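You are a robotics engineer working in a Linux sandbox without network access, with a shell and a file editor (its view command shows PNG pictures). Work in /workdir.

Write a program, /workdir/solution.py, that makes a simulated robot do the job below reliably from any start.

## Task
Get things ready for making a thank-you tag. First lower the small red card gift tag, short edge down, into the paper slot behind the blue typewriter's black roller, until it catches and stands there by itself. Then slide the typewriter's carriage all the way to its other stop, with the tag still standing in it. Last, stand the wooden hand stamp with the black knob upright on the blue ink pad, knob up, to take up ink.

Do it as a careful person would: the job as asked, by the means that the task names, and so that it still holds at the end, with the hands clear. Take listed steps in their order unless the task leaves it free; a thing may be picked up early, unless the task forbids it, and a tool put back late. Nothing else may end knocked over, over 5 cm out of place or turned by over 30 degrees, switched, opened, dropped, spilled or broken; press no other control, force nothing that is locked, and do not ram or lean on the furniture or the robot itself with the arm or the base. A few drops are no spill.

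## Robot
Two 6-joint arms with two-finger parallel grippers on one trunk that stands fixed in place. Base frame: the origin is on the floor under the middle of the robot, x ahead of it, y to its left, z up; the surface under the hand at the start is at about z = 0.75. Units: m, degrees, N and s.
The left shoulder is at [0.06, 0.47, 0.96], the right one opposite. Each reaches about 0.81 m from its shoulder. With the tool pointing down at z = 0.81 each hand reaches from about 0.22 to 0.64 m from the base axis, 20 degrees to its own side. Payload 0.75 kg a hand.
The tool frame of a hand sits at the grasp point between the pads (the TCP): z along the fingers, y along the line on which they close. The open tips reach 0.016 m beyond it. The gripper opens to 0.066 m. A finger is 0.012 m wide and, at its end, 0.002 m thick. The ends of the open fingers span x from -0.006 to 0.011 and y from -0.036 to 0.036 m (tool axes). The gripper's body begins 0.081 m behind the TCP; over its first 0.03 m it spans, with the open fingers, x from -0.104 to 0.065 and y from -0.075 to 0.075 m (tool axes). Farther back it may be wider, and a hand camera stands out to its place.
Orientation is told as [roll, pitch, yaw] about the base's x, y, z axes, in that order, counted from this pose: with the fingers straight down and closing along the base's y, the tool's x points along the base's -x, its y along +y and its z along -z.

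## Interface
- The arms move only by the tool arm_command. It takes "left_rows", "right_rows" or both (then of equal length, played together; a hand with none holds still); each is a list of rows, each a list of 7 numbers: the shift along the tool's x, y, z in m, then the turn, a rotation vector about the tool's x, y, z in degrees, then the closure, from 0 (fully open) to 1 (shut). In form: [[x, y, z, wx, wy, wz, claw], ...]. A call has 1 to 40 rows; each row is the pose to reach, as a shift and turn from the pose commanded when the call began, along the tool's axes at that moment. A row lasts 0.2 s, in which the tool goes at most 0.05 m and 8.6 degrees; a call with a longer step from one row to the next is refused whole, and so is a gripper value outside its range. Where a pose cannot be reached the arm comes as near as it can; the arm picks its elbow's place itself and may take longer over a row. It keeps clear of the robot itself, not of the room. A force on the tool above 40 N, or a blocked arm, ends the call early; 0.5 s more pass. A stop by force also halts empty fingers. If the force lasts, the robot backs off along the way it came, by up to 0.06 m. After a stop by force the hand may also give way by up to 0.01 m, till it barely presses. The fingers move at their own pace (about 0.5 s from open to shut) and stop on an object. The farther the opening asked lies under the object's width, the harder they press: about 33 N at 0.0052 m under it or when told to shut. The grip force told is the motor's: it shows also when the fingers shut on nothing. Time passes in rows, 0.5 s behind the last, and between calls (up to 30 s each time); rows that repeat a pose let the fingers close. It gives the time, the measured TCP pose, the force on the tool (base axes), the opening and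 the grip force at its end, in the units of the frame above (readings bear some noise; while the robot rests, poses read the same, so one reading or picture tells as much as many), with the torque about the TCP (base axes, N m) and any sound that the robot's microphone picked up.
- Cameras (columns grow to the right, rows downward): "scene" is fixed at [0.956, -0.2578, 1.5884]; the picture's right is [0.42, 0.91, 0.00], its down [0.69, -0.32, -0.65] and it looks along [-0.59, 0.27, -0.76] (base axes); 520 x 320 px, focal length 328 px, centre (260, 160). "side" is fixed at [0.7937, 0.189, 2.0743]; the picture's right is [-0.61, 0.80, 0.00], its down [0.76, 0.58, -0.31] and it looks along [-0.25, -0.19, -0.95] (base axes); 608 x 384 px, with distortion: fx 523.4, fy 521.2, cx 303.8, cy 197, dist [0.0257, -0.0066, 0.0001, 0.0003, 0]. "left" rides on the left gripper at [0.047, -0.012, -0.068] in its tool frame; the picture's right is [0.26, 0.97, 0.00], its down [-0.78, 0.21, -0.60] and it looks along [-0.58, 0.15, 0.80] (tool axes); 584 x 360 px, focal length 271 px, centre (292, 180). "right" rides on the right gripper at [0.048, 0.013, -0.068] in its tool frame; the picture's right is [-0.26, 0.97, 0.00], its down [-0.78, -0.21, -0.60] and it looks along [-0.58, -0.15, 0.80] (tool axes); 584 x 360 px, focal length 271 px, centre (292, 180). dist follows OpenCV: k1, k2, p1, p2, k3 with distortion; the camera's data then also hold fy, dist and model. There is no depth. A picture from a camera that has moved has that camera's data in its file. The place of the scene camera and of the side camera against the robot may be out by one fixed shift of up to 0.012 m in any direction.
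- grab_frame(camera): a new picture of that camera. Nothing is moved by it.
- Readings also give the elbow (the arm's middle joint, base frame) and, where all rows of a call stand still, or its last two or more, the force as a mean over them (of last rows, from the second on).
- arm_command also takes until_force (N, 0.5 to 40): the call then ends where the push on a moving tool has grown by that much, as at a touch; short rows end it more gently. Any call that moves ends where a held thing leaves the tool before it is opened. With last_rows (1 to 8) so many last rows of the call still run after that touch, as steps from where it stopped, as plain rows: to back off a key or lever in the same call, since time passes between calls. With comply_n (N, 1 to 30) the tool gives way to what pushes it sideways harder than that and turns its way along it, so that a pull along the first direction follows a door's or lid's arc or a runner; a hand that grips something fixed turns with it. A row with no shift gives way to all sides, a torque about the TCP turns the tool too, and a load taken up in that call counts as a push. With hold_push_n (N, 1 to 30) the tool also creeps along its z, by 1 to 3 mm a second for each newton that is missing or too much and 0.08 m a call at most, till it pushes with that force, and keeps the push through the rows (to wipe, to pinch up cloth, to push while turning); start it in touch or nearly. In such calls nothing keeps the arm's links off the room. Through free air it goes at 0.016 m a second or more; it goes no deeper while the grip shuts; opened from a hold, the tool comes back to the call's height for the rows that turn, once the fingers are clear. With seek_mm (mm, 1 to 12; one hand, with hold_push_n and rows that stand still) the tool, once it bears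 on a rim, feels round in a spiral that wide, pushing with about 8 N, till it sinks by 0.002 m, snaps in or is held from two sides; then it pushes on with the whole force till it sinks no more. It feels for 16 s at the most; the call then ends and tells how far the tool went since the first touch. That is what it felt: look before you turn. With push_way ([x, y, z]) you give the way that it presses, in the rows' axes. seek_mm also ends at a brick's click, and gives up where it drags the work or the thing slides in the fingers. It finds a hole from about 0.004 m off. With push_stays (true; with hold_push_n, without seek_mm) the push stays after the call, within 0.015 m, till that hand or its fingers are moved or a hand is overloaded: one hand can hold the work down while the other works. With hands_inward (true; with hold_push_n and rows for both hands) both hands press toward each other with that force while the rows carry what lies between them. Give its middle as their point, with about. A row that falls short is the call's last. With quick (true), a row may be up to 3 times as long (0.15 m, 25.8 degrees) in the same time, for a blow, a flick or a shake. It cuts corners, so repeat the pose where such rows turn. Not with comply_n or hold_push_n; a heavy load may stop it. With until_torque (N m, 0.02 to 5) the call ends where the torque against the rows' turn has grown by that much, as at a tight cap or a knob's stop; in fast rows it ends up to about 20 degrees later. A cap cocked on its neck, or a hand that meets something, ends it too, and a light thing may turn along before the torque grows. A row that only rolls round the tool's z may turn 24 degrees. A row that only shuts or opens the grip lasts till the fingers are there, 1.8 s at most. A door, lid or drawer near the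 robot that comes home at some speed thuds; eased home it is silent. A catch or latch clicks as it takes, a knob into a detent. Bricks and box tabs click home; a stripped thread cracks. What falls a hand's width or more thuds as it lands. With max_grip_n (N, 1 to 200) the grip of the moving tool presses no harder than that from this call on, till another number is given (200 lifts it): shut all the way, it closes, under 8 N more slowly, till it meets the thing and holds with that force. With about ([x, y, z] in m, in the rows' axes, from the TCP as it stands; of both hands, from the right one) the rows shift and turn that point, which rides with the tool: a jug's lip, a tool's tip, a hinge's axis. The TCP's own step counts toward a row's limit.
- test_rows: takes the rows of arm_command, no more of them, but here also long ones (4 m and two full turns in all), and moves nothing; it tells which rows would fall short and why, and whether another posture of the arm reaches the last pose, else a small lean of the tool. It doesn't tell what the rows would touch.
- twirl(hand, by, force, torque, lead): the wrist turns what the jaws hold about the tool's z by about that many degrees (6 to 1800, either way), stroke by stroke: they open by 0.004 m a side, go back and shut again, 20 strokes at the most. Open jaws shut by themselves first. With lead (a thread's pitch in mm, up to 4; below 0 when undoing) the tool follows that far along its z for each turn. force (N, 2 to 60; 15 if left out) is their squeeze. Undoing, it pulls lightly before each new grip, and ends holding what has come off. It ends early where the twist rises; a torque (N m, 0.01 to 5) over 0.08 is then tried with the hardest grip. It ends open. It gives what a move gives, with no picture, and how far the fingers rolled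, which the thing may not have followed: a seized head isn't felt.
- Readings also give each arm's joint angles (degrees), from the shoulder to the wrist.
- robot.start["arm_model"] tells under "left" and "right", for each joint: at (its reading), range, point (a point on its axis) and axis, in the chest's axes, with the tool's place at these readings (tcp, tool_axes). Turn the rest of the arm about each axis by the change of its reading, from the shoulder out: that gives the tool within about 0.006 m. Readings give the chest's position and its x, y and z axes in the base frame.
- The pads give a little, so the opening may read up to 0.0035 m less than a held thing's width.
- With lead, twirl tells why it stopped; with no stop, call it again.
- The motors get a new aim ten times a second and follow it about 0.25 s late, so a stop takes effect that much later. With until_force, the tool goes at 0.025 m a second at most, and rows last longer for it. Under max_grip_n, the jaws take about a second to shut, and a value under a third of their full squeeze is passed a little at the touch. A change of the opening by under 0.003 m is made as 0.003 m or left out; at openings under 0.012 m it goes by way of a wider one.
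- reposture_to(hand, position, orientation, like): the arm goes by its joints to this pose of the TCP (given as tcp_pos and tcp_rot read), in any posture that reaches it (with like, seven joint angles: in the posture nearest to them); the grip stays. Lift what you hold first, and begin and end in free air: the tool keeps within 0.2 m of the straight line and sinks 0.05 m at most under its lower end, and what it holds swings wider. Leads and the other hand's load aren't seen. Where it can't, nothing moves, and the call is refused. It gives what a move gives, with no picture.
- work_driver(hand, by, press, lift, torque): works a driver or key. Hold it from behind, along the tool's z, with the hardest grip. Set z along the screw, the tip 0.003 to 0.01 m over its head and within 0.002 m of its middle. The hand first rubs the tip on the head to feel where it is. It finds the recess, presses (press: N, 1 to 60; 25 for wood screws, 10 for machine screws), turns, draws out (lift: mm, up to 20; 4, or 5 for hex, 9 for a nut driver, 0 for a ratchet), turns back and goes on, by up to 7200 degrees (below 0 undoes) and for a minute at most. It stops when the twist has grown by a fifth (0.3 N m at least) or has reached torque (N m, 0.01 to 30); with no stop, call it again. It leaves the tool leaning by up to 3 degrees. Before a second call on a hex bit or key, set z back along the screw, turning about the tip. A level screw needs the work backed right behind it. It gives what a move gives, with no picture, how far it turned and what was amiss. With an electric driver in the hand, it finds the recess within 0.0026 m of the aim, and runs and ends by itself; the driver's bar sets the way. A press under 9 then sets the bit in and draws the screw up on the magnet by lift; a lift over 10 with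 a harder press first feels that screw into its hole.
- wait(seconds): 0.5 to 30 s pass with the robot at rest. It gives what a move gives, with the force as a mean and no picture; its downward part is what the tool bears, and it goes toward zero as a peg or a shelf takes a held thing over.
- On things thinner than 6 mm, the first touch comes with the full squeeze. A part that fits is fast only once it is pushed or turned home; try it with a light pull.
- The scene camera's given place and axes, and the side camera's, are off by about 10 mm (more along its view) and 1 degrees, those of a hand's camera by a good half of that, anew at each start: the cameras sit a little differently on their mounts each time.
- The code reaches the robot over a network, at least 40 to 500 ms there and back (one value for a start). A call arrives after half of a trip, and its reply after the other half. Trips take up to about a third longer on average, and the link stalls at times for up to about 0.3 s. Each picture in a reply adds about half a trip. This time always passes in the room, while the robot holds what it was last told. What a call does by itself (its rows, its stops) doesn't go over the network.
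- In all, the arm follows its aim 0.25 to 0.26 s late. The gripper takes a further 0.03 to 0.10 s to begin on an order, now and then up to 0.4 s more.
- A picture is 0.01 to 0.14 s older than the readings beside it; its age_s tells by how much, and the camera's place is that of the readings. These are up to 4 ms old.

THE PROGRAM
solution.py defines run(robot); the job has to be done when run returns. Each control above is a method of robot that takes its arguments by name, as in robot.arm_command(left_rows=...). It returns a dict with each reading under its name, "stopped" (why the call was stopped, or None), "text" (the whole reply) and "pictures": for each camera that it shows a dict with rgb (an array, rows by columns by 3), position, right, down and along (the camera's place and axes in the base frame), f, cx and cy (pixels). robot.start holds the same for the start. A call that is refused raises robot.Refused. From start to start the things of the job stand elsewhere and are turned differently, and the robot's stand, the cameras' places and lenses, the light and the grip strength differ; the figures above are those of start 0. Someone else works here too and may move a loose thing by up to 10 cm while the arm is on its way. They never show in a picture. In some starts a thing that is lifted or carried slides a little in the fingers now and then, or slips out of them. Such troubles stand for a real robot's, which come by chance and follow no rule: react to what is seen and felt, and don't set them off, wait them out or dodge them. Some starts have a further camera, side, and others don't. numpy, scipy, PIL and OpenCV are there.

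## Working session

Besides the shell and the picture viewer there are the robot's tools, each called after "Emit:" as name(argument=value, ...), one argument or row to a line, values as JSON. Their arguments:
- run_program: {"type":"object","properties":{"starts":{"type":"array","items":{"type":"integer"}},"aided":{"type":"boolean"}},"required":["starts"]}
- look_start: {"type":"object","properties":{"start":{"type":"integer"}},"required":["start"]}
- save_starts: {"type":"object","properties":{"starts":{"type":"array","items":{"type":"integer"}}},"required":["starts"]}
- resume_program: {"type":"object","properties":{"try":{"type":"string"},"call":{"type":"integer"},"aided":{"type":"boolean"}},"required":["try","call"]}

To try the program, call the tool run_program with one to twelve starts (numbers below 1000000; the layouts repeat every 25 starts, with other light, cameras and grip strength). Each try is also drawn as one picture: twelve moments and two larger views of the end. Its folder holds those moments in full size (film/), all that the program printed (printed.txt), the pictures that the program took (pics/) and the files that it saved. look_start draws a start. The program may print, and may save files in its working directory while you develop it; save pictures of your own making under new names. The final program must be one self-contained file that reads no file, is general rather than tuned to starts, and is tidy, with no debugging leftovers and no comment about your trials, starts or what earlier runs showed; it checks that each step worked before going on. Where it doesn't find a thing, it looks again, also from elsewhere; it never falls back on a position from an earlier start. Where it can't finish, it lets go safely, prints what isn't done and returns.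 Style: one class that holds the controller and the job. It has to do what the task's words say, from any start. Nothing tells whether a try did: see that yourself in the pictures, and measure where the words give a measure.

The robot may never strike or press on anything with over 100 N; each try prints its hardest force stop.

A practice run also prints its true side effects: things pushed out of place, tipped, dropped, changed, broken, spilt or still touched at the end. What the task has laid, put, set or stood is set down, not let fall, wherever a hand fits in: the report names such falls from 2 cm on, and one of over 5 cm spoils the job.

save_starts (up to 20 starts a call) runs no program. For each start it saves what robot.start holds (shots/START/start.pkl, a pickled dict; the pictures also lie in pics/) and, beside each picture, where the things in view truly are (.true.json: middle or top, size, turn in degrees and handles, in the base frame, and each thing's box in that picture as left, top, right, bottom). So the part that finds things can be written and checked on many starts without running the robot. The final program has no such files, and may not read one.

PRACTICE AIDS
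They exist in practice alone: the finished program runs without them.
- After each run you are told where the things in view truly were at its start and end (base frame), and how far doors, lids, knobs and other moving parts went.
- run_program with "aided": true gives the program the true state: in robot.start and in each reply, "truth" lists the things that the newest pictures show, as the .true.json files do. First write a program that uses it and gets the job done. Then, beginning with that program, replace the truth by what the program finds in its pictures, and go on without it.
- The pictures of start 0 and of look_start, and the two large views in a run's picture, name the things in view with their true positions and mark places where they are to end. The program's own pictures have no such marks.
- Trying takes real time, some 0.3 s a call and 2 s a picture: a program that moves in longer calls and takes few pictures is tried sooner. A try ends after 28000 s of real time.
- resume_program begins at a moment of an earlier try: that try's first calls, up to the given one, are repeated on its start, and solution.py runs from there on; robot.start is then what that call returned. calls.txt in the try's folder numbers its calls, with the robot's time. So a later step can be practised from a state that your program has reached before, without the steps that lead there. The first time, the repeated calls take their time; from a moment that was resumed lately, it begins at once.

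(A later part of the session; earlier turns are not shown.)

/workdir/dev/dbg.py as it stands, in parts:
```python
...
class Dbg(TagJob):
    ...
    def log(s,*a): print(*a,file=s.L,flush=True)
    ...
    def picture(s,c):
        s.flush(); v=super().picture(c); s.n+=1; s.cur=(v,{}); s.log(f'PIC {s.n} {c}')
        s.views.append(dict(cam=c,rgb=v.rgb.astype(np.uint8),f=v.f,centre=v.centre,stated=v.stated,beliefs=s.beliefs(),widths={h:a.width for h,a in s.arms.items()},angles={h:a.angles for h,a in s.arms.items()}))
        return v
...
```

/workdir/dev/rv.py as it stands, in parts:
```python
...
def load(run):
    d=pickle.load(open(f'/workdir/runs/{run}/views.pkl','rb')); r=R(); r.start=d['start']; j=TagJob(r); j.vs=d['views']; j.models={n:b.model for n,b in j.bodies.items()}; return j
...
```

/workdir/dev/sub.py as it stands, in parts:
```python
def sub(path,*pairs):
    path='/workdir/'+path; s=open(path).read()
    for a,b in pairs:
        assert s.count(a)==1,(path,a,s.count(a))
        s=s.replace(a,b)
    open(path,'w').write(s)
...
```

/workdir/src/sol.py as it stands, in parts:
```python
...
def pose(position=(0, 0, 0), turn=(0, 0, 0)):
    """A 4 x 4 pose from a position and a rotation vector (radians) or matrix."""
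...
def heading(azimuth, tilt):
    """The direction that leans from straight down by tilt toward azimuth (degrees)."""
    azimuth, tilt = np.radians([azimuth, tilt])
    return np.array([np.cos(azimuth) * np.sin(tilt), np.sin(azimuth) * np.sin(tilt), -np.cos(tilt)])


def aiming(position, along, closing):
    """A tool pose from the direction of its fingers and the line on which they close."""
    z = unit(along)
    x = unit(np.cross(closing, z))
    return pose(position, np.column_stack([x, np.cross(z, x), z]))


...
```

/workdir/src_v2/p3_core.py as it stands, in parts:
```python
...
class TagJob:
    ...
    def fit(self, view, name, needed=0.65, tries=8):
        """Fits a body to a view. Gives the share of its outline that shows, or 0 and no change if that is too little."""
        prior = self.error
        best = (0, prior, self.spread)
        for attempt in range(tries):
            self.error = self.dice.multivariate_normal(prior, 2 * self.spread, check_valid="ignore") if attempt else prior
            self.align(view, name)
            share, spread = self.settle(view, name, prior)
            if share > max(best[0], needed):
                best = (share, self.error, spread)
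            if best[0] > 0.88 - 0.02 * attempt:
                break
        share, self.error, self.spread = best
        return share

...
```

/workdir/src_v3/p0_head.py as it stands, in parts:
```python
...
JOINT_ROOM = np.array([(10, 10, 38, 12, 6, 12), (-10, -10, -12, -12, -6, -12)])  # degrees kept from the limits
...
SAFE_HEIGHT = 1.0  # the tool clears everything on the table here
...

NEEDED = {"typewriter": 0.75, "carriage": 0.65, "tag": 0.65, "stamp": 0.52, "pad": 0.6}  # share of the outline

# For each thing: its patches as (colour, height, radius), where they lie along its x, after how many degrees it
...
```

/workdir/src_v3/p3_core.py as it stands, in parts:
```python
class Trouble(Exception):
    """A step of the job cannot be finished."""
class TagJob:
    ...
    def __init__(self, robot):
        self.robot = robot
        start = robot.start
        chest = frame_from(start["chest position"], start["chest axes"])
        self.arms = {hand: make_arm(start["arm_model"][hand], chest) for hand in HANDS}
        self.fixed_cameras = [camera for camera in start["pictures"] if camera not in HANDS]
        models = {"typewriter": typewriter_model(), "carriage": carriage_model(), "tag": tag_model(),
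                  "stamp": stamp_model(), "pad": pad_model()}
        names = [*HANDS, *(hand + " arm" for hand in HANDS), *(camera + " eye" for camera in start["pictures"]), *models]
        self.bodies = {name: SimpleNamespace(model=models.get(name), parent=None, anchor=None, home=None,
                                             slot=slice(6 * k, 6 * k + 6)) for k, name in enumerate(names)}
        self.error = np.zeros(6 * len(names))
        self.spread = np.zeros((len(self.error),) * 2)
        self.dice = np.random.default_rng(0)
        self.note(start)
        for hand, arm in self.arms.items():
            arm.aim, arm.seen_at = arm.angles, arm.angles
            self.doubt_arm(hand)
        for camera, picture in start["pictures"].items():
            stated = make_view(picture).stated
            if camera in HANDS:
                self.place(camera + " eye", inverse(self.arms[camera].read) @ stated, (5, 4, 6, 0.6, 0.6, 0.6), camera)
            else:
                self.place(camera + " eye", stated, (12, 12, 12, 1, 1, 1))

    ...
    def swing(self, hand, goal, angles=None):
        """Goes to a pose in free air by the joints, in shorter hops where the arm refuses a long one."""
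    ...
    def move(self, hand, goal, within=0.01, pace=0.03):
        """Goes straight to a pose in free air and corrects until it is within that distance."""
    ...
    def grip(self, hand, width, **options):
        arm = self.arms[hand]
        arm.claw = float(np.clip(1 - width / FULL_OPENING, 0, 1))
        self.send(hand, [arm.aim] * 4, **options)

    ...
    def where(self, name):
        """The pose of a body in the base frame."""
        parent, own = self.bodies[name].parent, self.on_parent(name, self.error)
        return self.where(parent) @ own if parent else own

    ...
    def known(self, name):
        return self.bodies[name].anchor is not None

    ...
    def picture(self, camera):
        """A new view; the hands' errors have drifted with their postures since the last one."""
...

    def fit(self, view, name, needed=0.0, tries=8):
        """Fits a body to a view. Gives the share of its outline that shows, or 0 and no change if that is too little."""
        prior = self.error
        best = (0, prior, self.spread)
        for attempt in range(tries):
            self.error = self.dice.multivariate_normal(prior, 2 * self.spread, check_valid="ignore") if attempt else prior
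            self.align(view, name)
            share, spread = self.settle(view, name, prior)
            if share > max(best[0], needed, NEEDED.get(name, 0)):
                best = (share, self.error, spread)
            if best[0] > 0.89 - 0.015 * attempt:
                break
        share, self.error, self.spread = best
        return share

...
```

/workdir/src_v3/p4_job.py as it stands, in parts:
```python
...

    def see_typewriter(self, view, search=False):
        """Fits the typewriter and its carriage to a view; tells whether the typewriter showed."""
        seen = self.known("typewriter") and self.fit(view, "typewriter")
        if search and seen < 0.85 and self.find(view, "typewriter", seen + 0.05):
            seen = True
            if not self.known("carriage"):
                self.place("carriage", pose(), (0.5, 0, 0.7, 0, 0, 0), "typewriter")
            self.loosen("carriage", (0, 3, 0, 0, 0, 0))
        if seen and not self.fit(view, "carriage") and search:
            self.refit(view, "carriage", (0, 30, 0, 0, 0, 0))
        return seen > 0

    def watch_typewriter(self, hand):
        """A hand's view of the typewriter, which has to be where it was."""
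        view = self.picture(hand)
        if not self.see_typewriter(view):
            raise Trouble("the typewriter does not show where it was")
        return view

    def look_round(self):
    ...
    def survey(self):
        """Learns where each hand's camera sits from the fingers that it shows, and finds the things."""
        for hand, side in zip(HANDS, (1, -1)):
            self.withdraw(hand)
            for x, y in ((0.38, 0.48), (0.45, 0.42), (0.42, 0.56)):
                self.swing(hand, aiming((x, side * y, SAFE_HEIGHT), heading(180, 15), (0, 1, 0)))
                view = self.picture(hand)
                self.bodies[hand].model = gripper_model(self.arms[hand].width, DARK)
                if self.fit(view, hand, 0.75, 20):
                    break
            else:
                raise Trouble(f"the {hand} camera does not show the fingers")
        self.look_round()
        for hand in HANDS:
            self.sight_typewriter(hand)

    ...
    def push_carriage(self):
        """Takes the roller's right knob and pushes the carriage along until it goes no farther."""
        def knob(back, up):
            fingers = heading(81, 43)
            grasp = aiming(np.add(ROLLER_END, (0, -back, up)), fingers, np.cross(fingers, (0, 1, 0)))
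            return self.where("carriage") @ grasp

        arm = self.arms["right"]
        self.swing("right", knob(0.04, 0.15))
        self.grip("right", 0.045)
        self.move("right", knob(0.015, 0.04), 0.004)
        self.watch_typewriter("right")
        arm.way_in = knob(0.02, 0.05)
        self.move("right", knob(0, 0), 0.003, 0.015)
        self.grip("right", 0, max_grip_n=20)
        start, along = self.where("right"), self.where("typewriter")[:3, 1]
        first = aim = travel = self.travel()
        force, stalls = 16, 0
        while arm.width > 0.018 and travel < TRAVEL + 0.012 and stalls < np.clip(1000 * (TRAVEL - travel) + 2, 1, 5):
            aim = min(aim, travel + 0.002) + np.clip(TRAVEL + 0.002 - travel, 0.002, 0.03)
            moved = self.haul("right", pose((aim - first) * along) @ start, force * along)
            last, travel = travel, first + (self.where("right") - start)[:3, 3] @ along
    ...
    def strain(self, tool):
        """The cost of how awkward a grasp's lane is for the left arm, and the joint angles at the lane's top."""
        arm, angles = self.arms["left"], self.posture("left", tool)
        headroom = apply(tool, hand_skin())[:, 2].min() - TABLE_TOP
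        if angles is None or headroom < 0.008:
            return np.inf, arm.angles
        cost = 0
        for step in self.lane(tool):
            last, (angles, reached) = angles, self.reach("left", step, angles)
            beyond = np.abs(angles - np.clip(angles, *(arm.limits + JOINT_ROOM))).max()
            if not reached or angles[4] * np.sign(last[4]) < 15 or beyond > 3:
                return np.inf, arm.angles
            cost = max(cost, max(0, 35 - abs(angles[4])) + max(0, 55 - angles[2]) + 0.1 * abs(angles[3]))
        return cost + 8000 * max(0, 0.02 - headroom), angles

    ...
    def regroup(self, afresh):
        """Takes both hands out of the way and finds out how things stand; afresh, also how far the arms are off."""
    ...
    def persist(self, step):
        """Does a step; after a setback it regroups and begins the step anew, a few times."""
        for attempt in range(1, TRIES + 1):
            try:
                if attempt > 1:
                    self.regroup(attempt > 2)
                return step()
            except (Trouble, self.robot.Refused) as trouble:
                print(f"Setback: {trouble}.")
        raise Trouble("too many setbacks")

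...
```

```bash
cd /workdir/dev; cat sub.py; python - <<'E'
from sub import *
sub('../src/p4_job.py',
('''            beyond = np.abs(angles - np.clip(angles, *(arm.limits + JOINT_ROOM))).max()
            if not reached or angles[4] * np.sign(last[4]) < 15 or beyond > 3:
                return np.inf, arm.angles
            cost = max(cost, max(0, 35 - abs(angles[4])) + max(0, 55 - angles[2]) + 0.1 * abs(angles[3]))
''','''            spare = min(((angles - arm.limits - JOINT_ROOM) * [[1], [-1]]).min(), angles[4] * np.sign(last[4]) - 18)
            if not reached or spare < -7:
                return np.inf, arm.angles
            cost = max(cost, 4 * max(0, 3 - spare) + max(0, 35 - abs(angles[4])) + max(0, 55 - angles[2])
                       + 0.1 * abs(angles[3]))
'''),
('''    def see_typewriter(self, view, search=False):
        """Fits the typewriter and its carriage to a view; tells whether the typewriter showed."""
        seen = self.known("typewriter") and self.fit(view, "typewriter")
''','''    def see_typewriter(self, view, search=False, discount=0.0):
        """Fits the typewriter and its carriage to a view; tells whether the typewriter showed."""
        seen = self.known("typewriter") and self.fit(view, "typewriter", discount=discount)
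'''),
('''        if seen and not self.fit(view, "carriage") and search:''','''        if seen and not self.fit(view, "carriage", discount=discount) and search:'''),
('''    def watch_typewriter(self, hand):
        """A hand's view of the typewriter, which has to be where it was."""
        view = self.picture(hand)
        if not self.see_typewriter(view):
            raise Trouble("the typewriter does not show where it was")
        return view
''','''    def watch_typewriter(self, hand, discount=0.0):
        """A hand's view of the typewriter, which has to be where it was; if need be, one from higher up."""
        for again in (False, True):
            if again:
                self.move(hand, pose((0, 0, 0.03)) @ self.where(hand))
            view = self.picture(hand)
            if self.see_typewriter(view, discount=discount):
                return view
        raise Trouble("the typewriter does not show where it was")
'''),
('''            for x, y in ((0.38, 0.48), (0.45, 0.42), (0.42, 0.56)):
                self.swing(hand, aiming((x, side * y, SAFE_HEIGHT), heading(180, 15), (0, 1, 0)))''',
'''            for x, y in ((0.39, 0.44), (0.45, 0.38), (0.42, 0.52)):
                self.swing(hand, aiming((x, side * y + 0.04, SAFE_HEIGHT), heading(180, 15), (0, 1, 0)))'''),
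('''                if self.fit(view, hand, 0.75, 20):''','''                if self.fit(view, hand, tries=20):'''),
('''        self.grip("right", 0.045)
        self.move("right", knob(0.015, 0.04), 0.004)
        self.watch_typewriter("right")
''','''        self.grip("right", 0.045)
        self.watch_typewriter("right")
        self.move("right", knob(0.015, 0.04), 0.004)
        self.watch_typewriter("right", 0.2)  # from so near, much of the outline lies in shade
'''),
('''                if attempt > 1:
                    self.regroup(attempt > 2)
''','''                self.leniency = 0.04 * max(0, attempt - 2)
                if attempt > 1:
                    self.regroup(attempt > 2)
'''))
sub('../src/p3_core.py',
('''    def fit(self, view, name, needed=0.0, tries=8):
        """Fits a body to a view. Gives the share of its outline that shows, or 0 and no change if that is too little."""
        prior = self.error
''','''    def fit(self, view, name, needed=0.0, tries=8, discount=0.0):
        """Fits a body to a view. Gives the share of its outline that shows, or 0 and no change if that is too little."""
        prior, needed = self.error, max(needed, NEEDED[name] - max(discount, self.leniency))
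'''),
('''            if share > max(best[0], needed, NEEDED.get(name, 0)):''','''            if share > max(best[0], needed):'''),
('''        self.dice = np.random.default_rng(0)
''','''        self.dice, self.leniency = np.random.default_rng(0), 0.0
'''))
sub('../src/p0_head.py',
('''NEEDED = {"typewriter": 0.75, "carriage": 0.65, "tag": 0.65, "stamp": 0.52, "pad": 0.6}  # share of the outline
''','''# The share of a body's outline that has to show in a picture.
NEEDED = {"typewriter": 0.75, "carriage": 0.65, "tag": 0.65, "stamp": 0.52, "pad": 0.6, "left": 0.7, "right": 0.7}
'''))
sub('dbg.py',("s.log(f'PIC {s.n} {c}')","s.log(f'PIC {s.n} {c}',*[x.name for x in traceback.extract_stack()[-5:-1] if x.name not in ('w','persist','run','<genexpr>','picture','watch_typewriter','check_hold','insert_tag','ink_stamp','slide_carriage','take_stamp_early')][-2:])"))
E
cd ..; ./build.sh; cat dev/t_plan.py; cd dev; python t_plan.py 0 1 2 10 19 20 36 11
```

```text
def sub(path,*pairs):
    path='/workdir/'+path; s=open(path).read()
    for a,b in pairs:
        assert s.count(a)==1,(path,a,s.count(a))
        s=s.replace(a,b)
    open(path,'w').write(s)
def cut(path,a,b,new):
    path='/workdir/'+path; s=open(path).read(); i=s.index(a); k=s.index(b,i) if b else len(s)
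    open(path,'w').write(s[:i]+new+s[k:])
import sys,pickle,json,glob,time; sys.path.insert(0,'/workdir/src')
import sol; from sol import *
class R: pass
def job(s,travel=0.09):
    r=R(); r.start=pickle.load(open(f'/workdir/shots/{s}/start.pkl','rb'))
    j=TagJob(r); o={}
    for f in glob.glob(f'/workdir/shots/{s}/**/*.true.json',recursive=True):
        for t in json.load(open(f))['things']: o[t['name']]=t
    x,y,_=o['typewriter paper slot']['top']
    z=(0,)*6
    j.place('typewriter',upright(x,y,0,0),z); j.place('carriage',pose((0,travel,0)),z,'typewriter')
    j.place('tag',pose((0,-0.005,SLOT_FLOOR+0.05),(0,np.pi/2,0)),z,'carriage')
    for n,k in (('stamp','thanks stamp'),('pad','blue ink pad')):
        j.place(n,upright(*o[k]['centre'][:2],0,np.radians(o[k]['yaw'])),z)
    j.arms['left'].angles=np.array([27.,11,89,0,68,5])
    return j
def desc(j,b):
    if b[1] is None: return 'inf'
    T=j.where('stamp')@b[1]; z=T[:3,2]
    return f'{b[0]:5.1f} tilt {np.degrees(np.arccos(min(1,-z[2])))*-np.sign(T[2,0]):4.0f} az {np.degrees(np.arctan2(z[1],z[0])):4.0f}'
if __name__=='__main__':
  for s in map(int,sys.argv[1:]):
    j=job(s); t=time.time()
    a=j.plan_grasp(0.09); b=j.plan_grasp(0); c=a if a[0]<b[0]+15 else b; out=''
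    if c[1] is not None:
        j.arms['left'].angles=c[2]; j.place('stamp',inverse(c[1]),(0,)*6,'left'); st,q=j.plan_setting()
        out=f'spot {(st[:2,3]*1000).round().astype(int)} yaw {np.degrees(turn_of(st)[2]):.0f} q {c[2].round().astype(int)} {q.round().astype(int)}'
    print(f'{s:2d} {time.time()-t:4.1f}s',desc(j:=job(s),a),'|',desc(j,b),' '.join(out.split()),flush=True)
 0 12.6s  59.3 tilt  -35 az -114 |  59.3 tilt  -35 az -114 spot [0 0] yaw -165 q [ 28 -4 114 37 71 82] [ 13 37 53 26 66 130]
 1 10.7s 245.2 tilt  -50 az  -65 |  50.7 tilt  -20 az -110 spot [0 0] yaw 90 q [22 14 86 20 80 88] [ 17 35 53 18 84 114]
 2  8.7s  64.5 tilt  -20 az -130 |  64.5 tilt  -20 az -130 spot [ 13 -13] yaw 0 q [20 13 87 19 87 68] [ 20 38 47 18 87 115]
10  9.0s  74.0 tilt  -35 az -117 |  66.2 tilt  -20 az -162 spot [-13 0] yaw -135 q [ 19 -4 114 35 78 72] [12 34 59 35 81 98]
19 10.6s  81.6 tilt   20 az   -5 |  49.2 tilt  -20 az -155 spot [ 0 13] yaw 0 q [34 11 91 17 90 58] [ 20 11 90 19 70 114]
20 10.8s 137.4 tilt  -50 az  -78 | 137.4 tilt  -50 az  -78 spot [-13 13] yaw 0 q [-14 -7 125 53 74 67] [ 13 1 115 57 62 78]
36  3.8s  21.8 tilt   -0 az    0 |  21.8 tilt   -0 az    0 spot [0 0] yaw -165 q [ 15 1 100 0 79 6] [25 40 40 0 99 10]
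11  3.0s  21.6 tilt   -0 az    0 |  21.6 tilt   -0 az    0 spot [0 0] yaw -165 q [ 15 1 100 0 79 6] [25 40 41 0 99 10]Traceback (most recent call last):
  File "<stdin>", line 2, in <module>
  File "/workdir/dev/sub.py", line 2, in sub
    path='/workdir/'+path; s=open(path).read()
                             ~~~~^^^^^^
FileNotFoundError: [Errno 2] No such file or directory: '/workdir/../src/p4_job.py'
```

```bash
cd /workdir/dev; python - <<'E'
from sub import *
sub('src/p4_job.py',
('''            beyond = np.abs(angles - np.clip(angles, *(arm.limits + JOINT_ROOM))).max()
            if not reached or angles[4] * np.sign(last[4]) < 15 or beyond > 3:
                return np.inf, arm.angles
            cost = max(cost, max(0, 35 - abs(angles[4])) + max(0, 55 - angles[2]) + 0.1 * abs(angles[3]))
''','''            spare = min(((angles - arm.limits - JOINT_ROOM) * [[1], [-1]]).min(), angles[4] * np.sign(last[4]) - 18)
            if not reached or spare < -7:
                return np.inf, arm.angles
            cost = max(cost, 4 * max(0, 3 - spare) + max(0, 35 - abs(angles[4])) + max(0, 55 - angles[2])
                       + 0.1 * abs(angles[3]))
'''),
('''    def see_typewriter(self, view, search=False):
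        """Fits the typewriter and its carriage to a view; tells whether the typewriter showed."""
        seen = self.known("typewriter") and self.fit(view, "typewriter")
''','''    def see_typewriter(self, view, search=False, discount=0.0):
        """Fits the typewriter and its carriage to a view; tells whether the typewriter showed."""
        seen = self.known("typewriter") and self.fit(view, "typewriter", discount=discount)
'''),
('''        if seen and not self.fit(view, "carriage") and search:''','''        if seen and not self.fit(view, "carriage", discount=discount) and search:'''),
('''    def watch_typewriter(self, hand):
        """A hand's view of the typewriter, which has to be where it was."""
        view = self.picture(hand)
        if not self.see_typewriter(view):
            raise Trouble("the typewriter does not show where it was")
        return view
''','''    def watch_typewriter(self, hand, discount=0.0):
        """A hand's view of the typewriter, which has to be where it was; if need be, one from higher up."""
        for again in (False, True):
            if again:
                self.move(hand, pose((0, 0, 0.03)) @ self.where(hand))
            view = self.picture(hand)
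            if self.see_typewriter(view, discount=discount):
                return view
        raise Trouble("the typewriter does not show where it was")
'''),
('''            for x, y in ((0.38, 0.48), (0.45, 0.42), (0.42, 0.56)):
                self.swing(hand, aiming((x, side * y, SAFE_HEIGHT), heading(180, 15), (0, 1, 0)))''',
'''            for x, y in ((0.39, 0.44), (0.45, 0.38), (0.42, 0.52)):
                self.swing(hand, aiming((x, side * y + 0.04, SAFE_HEIGHT), heading(180, 15), (0, 1, 0)))'''),
('''                if self.fit(view, hand, 0.75, 20):''','''                if self.fit(view, hand, tries=20):'''),
('''        self.grip("right", 0.045)
        self.move("right", knob(0.015, 0.04), 0.004)
        self.watch_typewriter("right")
''','''        self.grip("right", 0.045)
        self.watch_typewriter("right")
        self.move("right", knob(0.015, 0.04), 0.004)
        self.watch_typewriter("right", 0.2)  # from so near, much of the outline lies in shade
'''),
('''                if attempt > 1:
                    self.regroup(attempt > 2)
''','''                self.leniency = 0.04 * max(0, attempt - 2)
                if attempt > 1:
                    self.regroup(attempt > 2)
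'''))
sub('src/p3_core.py',
('''    def fit(self, view, name, needed=0.0, tries=8):
        """Fits a body to a view. Gives the share of its outline that shows, or 0 and no change if that is too little."""
        prior = self.error
''','''    def fit(self, view, name, needed=0.0, tries=8, discount=0.0):
        """Fits a body to a view. Gives the share of its outline that shows, or 0 and no change if that is too little."""
        prior, needed = self.error, max(needed, NEEDED[name] - max(discount, self.leniency))
'''),
('''            if share > max(best[0], needed, NEEDED.get(name, 0)):''','''            if share > max(best[0], needed):'''),
('''        self.dice = np.random.default_rng(0)
''','''        self.dice, self.leniency = np.random.default_rng(0), 0.0
'''))
sub('src/p0_head.py',
('''NEEDED = {"typewriter": 0.75, "carriage": 0.65, "tag": 0.65, "stamp": 0.52, "pad": 0.6}  # share of the outline
''','''# The share of a body's outline that has to show in a picture.
NEEDED = {"typewriter": 0.75, "carriage": 0.65, "tag": 0.65, "stamp": 0.52, "pad": 0.6, "left": 0.7, "right": 0.7}
'''))
sub('dev/dbg.py',("s.log(f'PIC {s.n} {c}')","s.log(f'PIC {s.n} {c}',*[x.name for x in traceback.extract_stack()[-6:-1] if x.name not in ('w','persist','run','<genexpr>','picture','watch_typewriter','check_hold','insert_tag','ink_stamp','slide_carriage','take_stamp_early')][-2:])"))
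E
cd ..; ./build.sh; cd dev; python t_plan.py 0 1 2 10 19 20 36 11
```

```text
 0 14.2s  59.3 tilt  -35 az -114 |  59.3 tilt  -35 az -114 spot [0 0] yaw -165 q [ 28 -4 114 37 71 82] [ 13 37 53 26 66 130]
 1 13.5s 245.2 tilt  -50 az  -65 |  50.7 tilt  -20 az -110 spot [0 0] yaw 90 q [22 14 86 20 80 88] [ 17 35 53 18 84 114]
 2 12.3s  64.5 tilt  -20 az -130 |  64.5 tilt  -20 az -130 spot [ 13 -13] yaw 0 q [20 13 87 19 87 68] [ 20 38 47 18 87 115]
10 17.2s  74.0 tilt  -35 az -117 |  66.2 tilt  -20 az -162 spot [-13 0] yaw -135 q [ 19 -4 114 35 78 72] [12 34 59 35 81 98]
19 13.1s  81.6 tilt   20 az   -5 |  49.2 tilt  -20 az -155 spot [ 0 13] yaw 0 q [34 11 91 17 90 58] [ 20 11 90 19 70 114]
20 15.5s 137.4 tilt  -50 az  -78 | 137.4 tilt  -50 az  -78 spot [-13 13] yaw 0 q [-14 -7 125 53 74 67] [ 13 1 115 57 62 78]
36  5.5s  23.1 tilt   -0 az    0 |  23.1 tilt   -0 az    0 spot [0 0] yaw -165 q [ 15 0 101 0 78 111] [ 24 39 43 0 98 114]
11 11.0s  22.9 tilt   -0 az    0 |  22.9 tilt   -0 az    0 spot [0 0] yaw -165 q [ 15 0 101 0 78 111] [ 24 39 43 0 98 114]
```

```bash
cd /workdir; grep -n "stamp\|^STEP\|PLAN" runs/027_start29/log.txt | cut -c1-120 | head -24; python - <<'E'
import json,glob
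for f in glob.glob('/workdir/shots/29/**/*.true.json',recursive=True)[:1]:
    for t in json.load(open(f))['things']:
        if 'key' not in t['name']: print(t)
E
ls runs/027_start29
```

```text
1:STEP survey
16:   find stamp      0.66 601.9 -733.3 749.9 rot   0.0   0.0  65.0 | q   0.0   0.1  15.1   0.7   0.2  -0.3 | h 
22:   refi stamp      0.77 519.2 -722.7 750.2 rot   0.1   0.1   5.2 | q   7.1   0.2   9.9   1.4  -0.3  -0.1 | h 
41:STEP insert_tag
137:STEP take_stamp_early
147:   refi stamp      0.00 519.8 -720.7 750.3 rot   0.1   0.1   5.3 | q  -0.4  -0.8   0.4   0.0  -0.9   1.2 | h   2.4  
148:   find stamp      0.92 326.1 334.6 746.6 rot  -0.2  -0.0 169.3 | q  -0.4  -0.9   0.2   0.1  -0.7   1.2 | h   2.6  -
149:PLAN 0.09 32.6 (-20, '   27    10    92     0    99    -0')
150:PLAN 0 32.6 (-20, '   27    10    92     0    99    -0')
151:STEP slide_carriage
179:STEP ink_stamp
188:   refi stamp      0.96 326.7 334.8 746.4 rot  -0.4  -0.1 171.2 | q  -0.5  -0.8   0.1   0.1  -0.6   1.2 | h   2.5   
189:PLAN 0.09 32.2 (-20, '   27    10    92     1    99     1')
194:   refi stamp      0.91 326.5 333.3 748.0 rot  -0.5  -0.1 171.2 | q  -0.5  -0.5  -0.2   0.0  -0.6   1.1 | h   1.7   
197:   refi stamp      0.89 328.1 332.6 748.2 rot  -0.5  -0.1 171.3 | q  -0.5  -0.5  -0.3   0.0  -0.5   1.1 | h   1.6   
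200:   refi stamp      0.98 328.3 332.1 748.5 rot  -0.4  -0.0 170.9 | q  -0.5  -0.4  -0.5   0.0  -0.4   1.1 | h   1.5   
206:   refi stamp      0.98 350.6 322.4 947.6 rot   2.1  -0.6 171.9 err   0.5  -2.3  -2.7   2.2  -0.6   0.6 | q  -0.5  -
209:   refi stamp      0.94 591.1 272.9 939.6 rot   1.7   1.0 -17.4 err   0.5  -3.9  -3.5   3.8  -1.0   0.8 | q  -0.5  -
213:   refi stamp      0.97 595.5 271.4 851.4 rot  -0.2   0.3 -17.5 err   0.6  -4.0  -3.9   3.8  -1.0   1.0 | q  -0.5  -
217:   refi stamp      0.97 604.9 259.3 809.4 rot   0.2   0.6 -17.9 err   0.6  -4.1  -4.0   3.9  -1.0   1.1 | q  -0.5  -
221:   refi stamp      0.98 617.4 249.2 773.6 rot  -0.0   0.3 -17.4 err   0.6  -4.1  -4.4   4.0  -0.8   1.0 | q  -0.5  -
236:   refi stamp      0.99 618.1 249.8 762.8 rot   0.4  -0.1 -16.9 | q  -0.5  -0.4  -0.4   0.2  -0.4   1.0 | h   0.4  -
239:STEP slide_carriage
{'name': 'gift tag', 'centre': [0.53, -0.33, 0.819], 'size': [0.05, 0.1, 0.002], 'yaw': -90.0, 'tilt': 0, 'foot_top_z': [0.818, 0.819], 'box': [163, 312, 190, 365]}
{'name': 'typewriter paper slot', 'top': [0.486, -0.05, 0.833], 'size': [0.146, 0.006], 'yaw': -90.0}
{'name': 'typewriter carriage', 'centre': [0.469, -0.048, 0.846], 'handles': [[0.362, 0.08, 0.874]], 'moves': 'slides', 'axis': [0.0, 1.0, 0.0], 'now': 0.0, 'shut_open': [0.0, 0.09], 'box': [224, 212, 374, 309]}
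{'name': 'thanks stamp', 'centre': [0.325, 0.329, 0.784], 'size': [0.06, 0.03, 0.068], 'yaw': -9.0, 'tilt': 0, 'foot_top_z': [0.75, 0.818], 'box': [429, 188, 448, 212]}
{'name': 'blue ink pad', 'centre': [0.612, 0.247, 0.757], 'size': [0.1, 0.075, 0.015], 'yaw': -18.0, 'tilt': 0, 'foot_top_z': [0.75, 0.765], 'box': [423, 299, 458, 348]}
calls.txt
film
film.png
log.txt
pics
printed.txt
solution.py
v01.jpg
v02.jpg
v03.jpg
v04.jpg
v05.jpg
v06.jpg
v07.jpg
v08.jpg
v09.jpg
v10.jpg
v11.jpg
v12.jpg
v13.jpg
v14.jpg
v15.jpg
v16.jpg
v17.jpg
v18.jpg
v19.jpg
v20.jpg
v21.jpg
v22.jpg
v23.jpg
v24.jpg
v25.jpg
v26.jpg
v27.jpg
v28.jpg
v29.jpg
v30.jpg
v31.jpg
v32.jpg
v33.jpg
v34.jpg
v35.jpg
v36.jpg
v37.jpg
v38.jpg
v39.jpg
v40.jpg
v41.jpg
v42.jpg
v43.jpg
v44.jpg
v45.jpg
v46.jpg
v47.jpg
views.pkl
```

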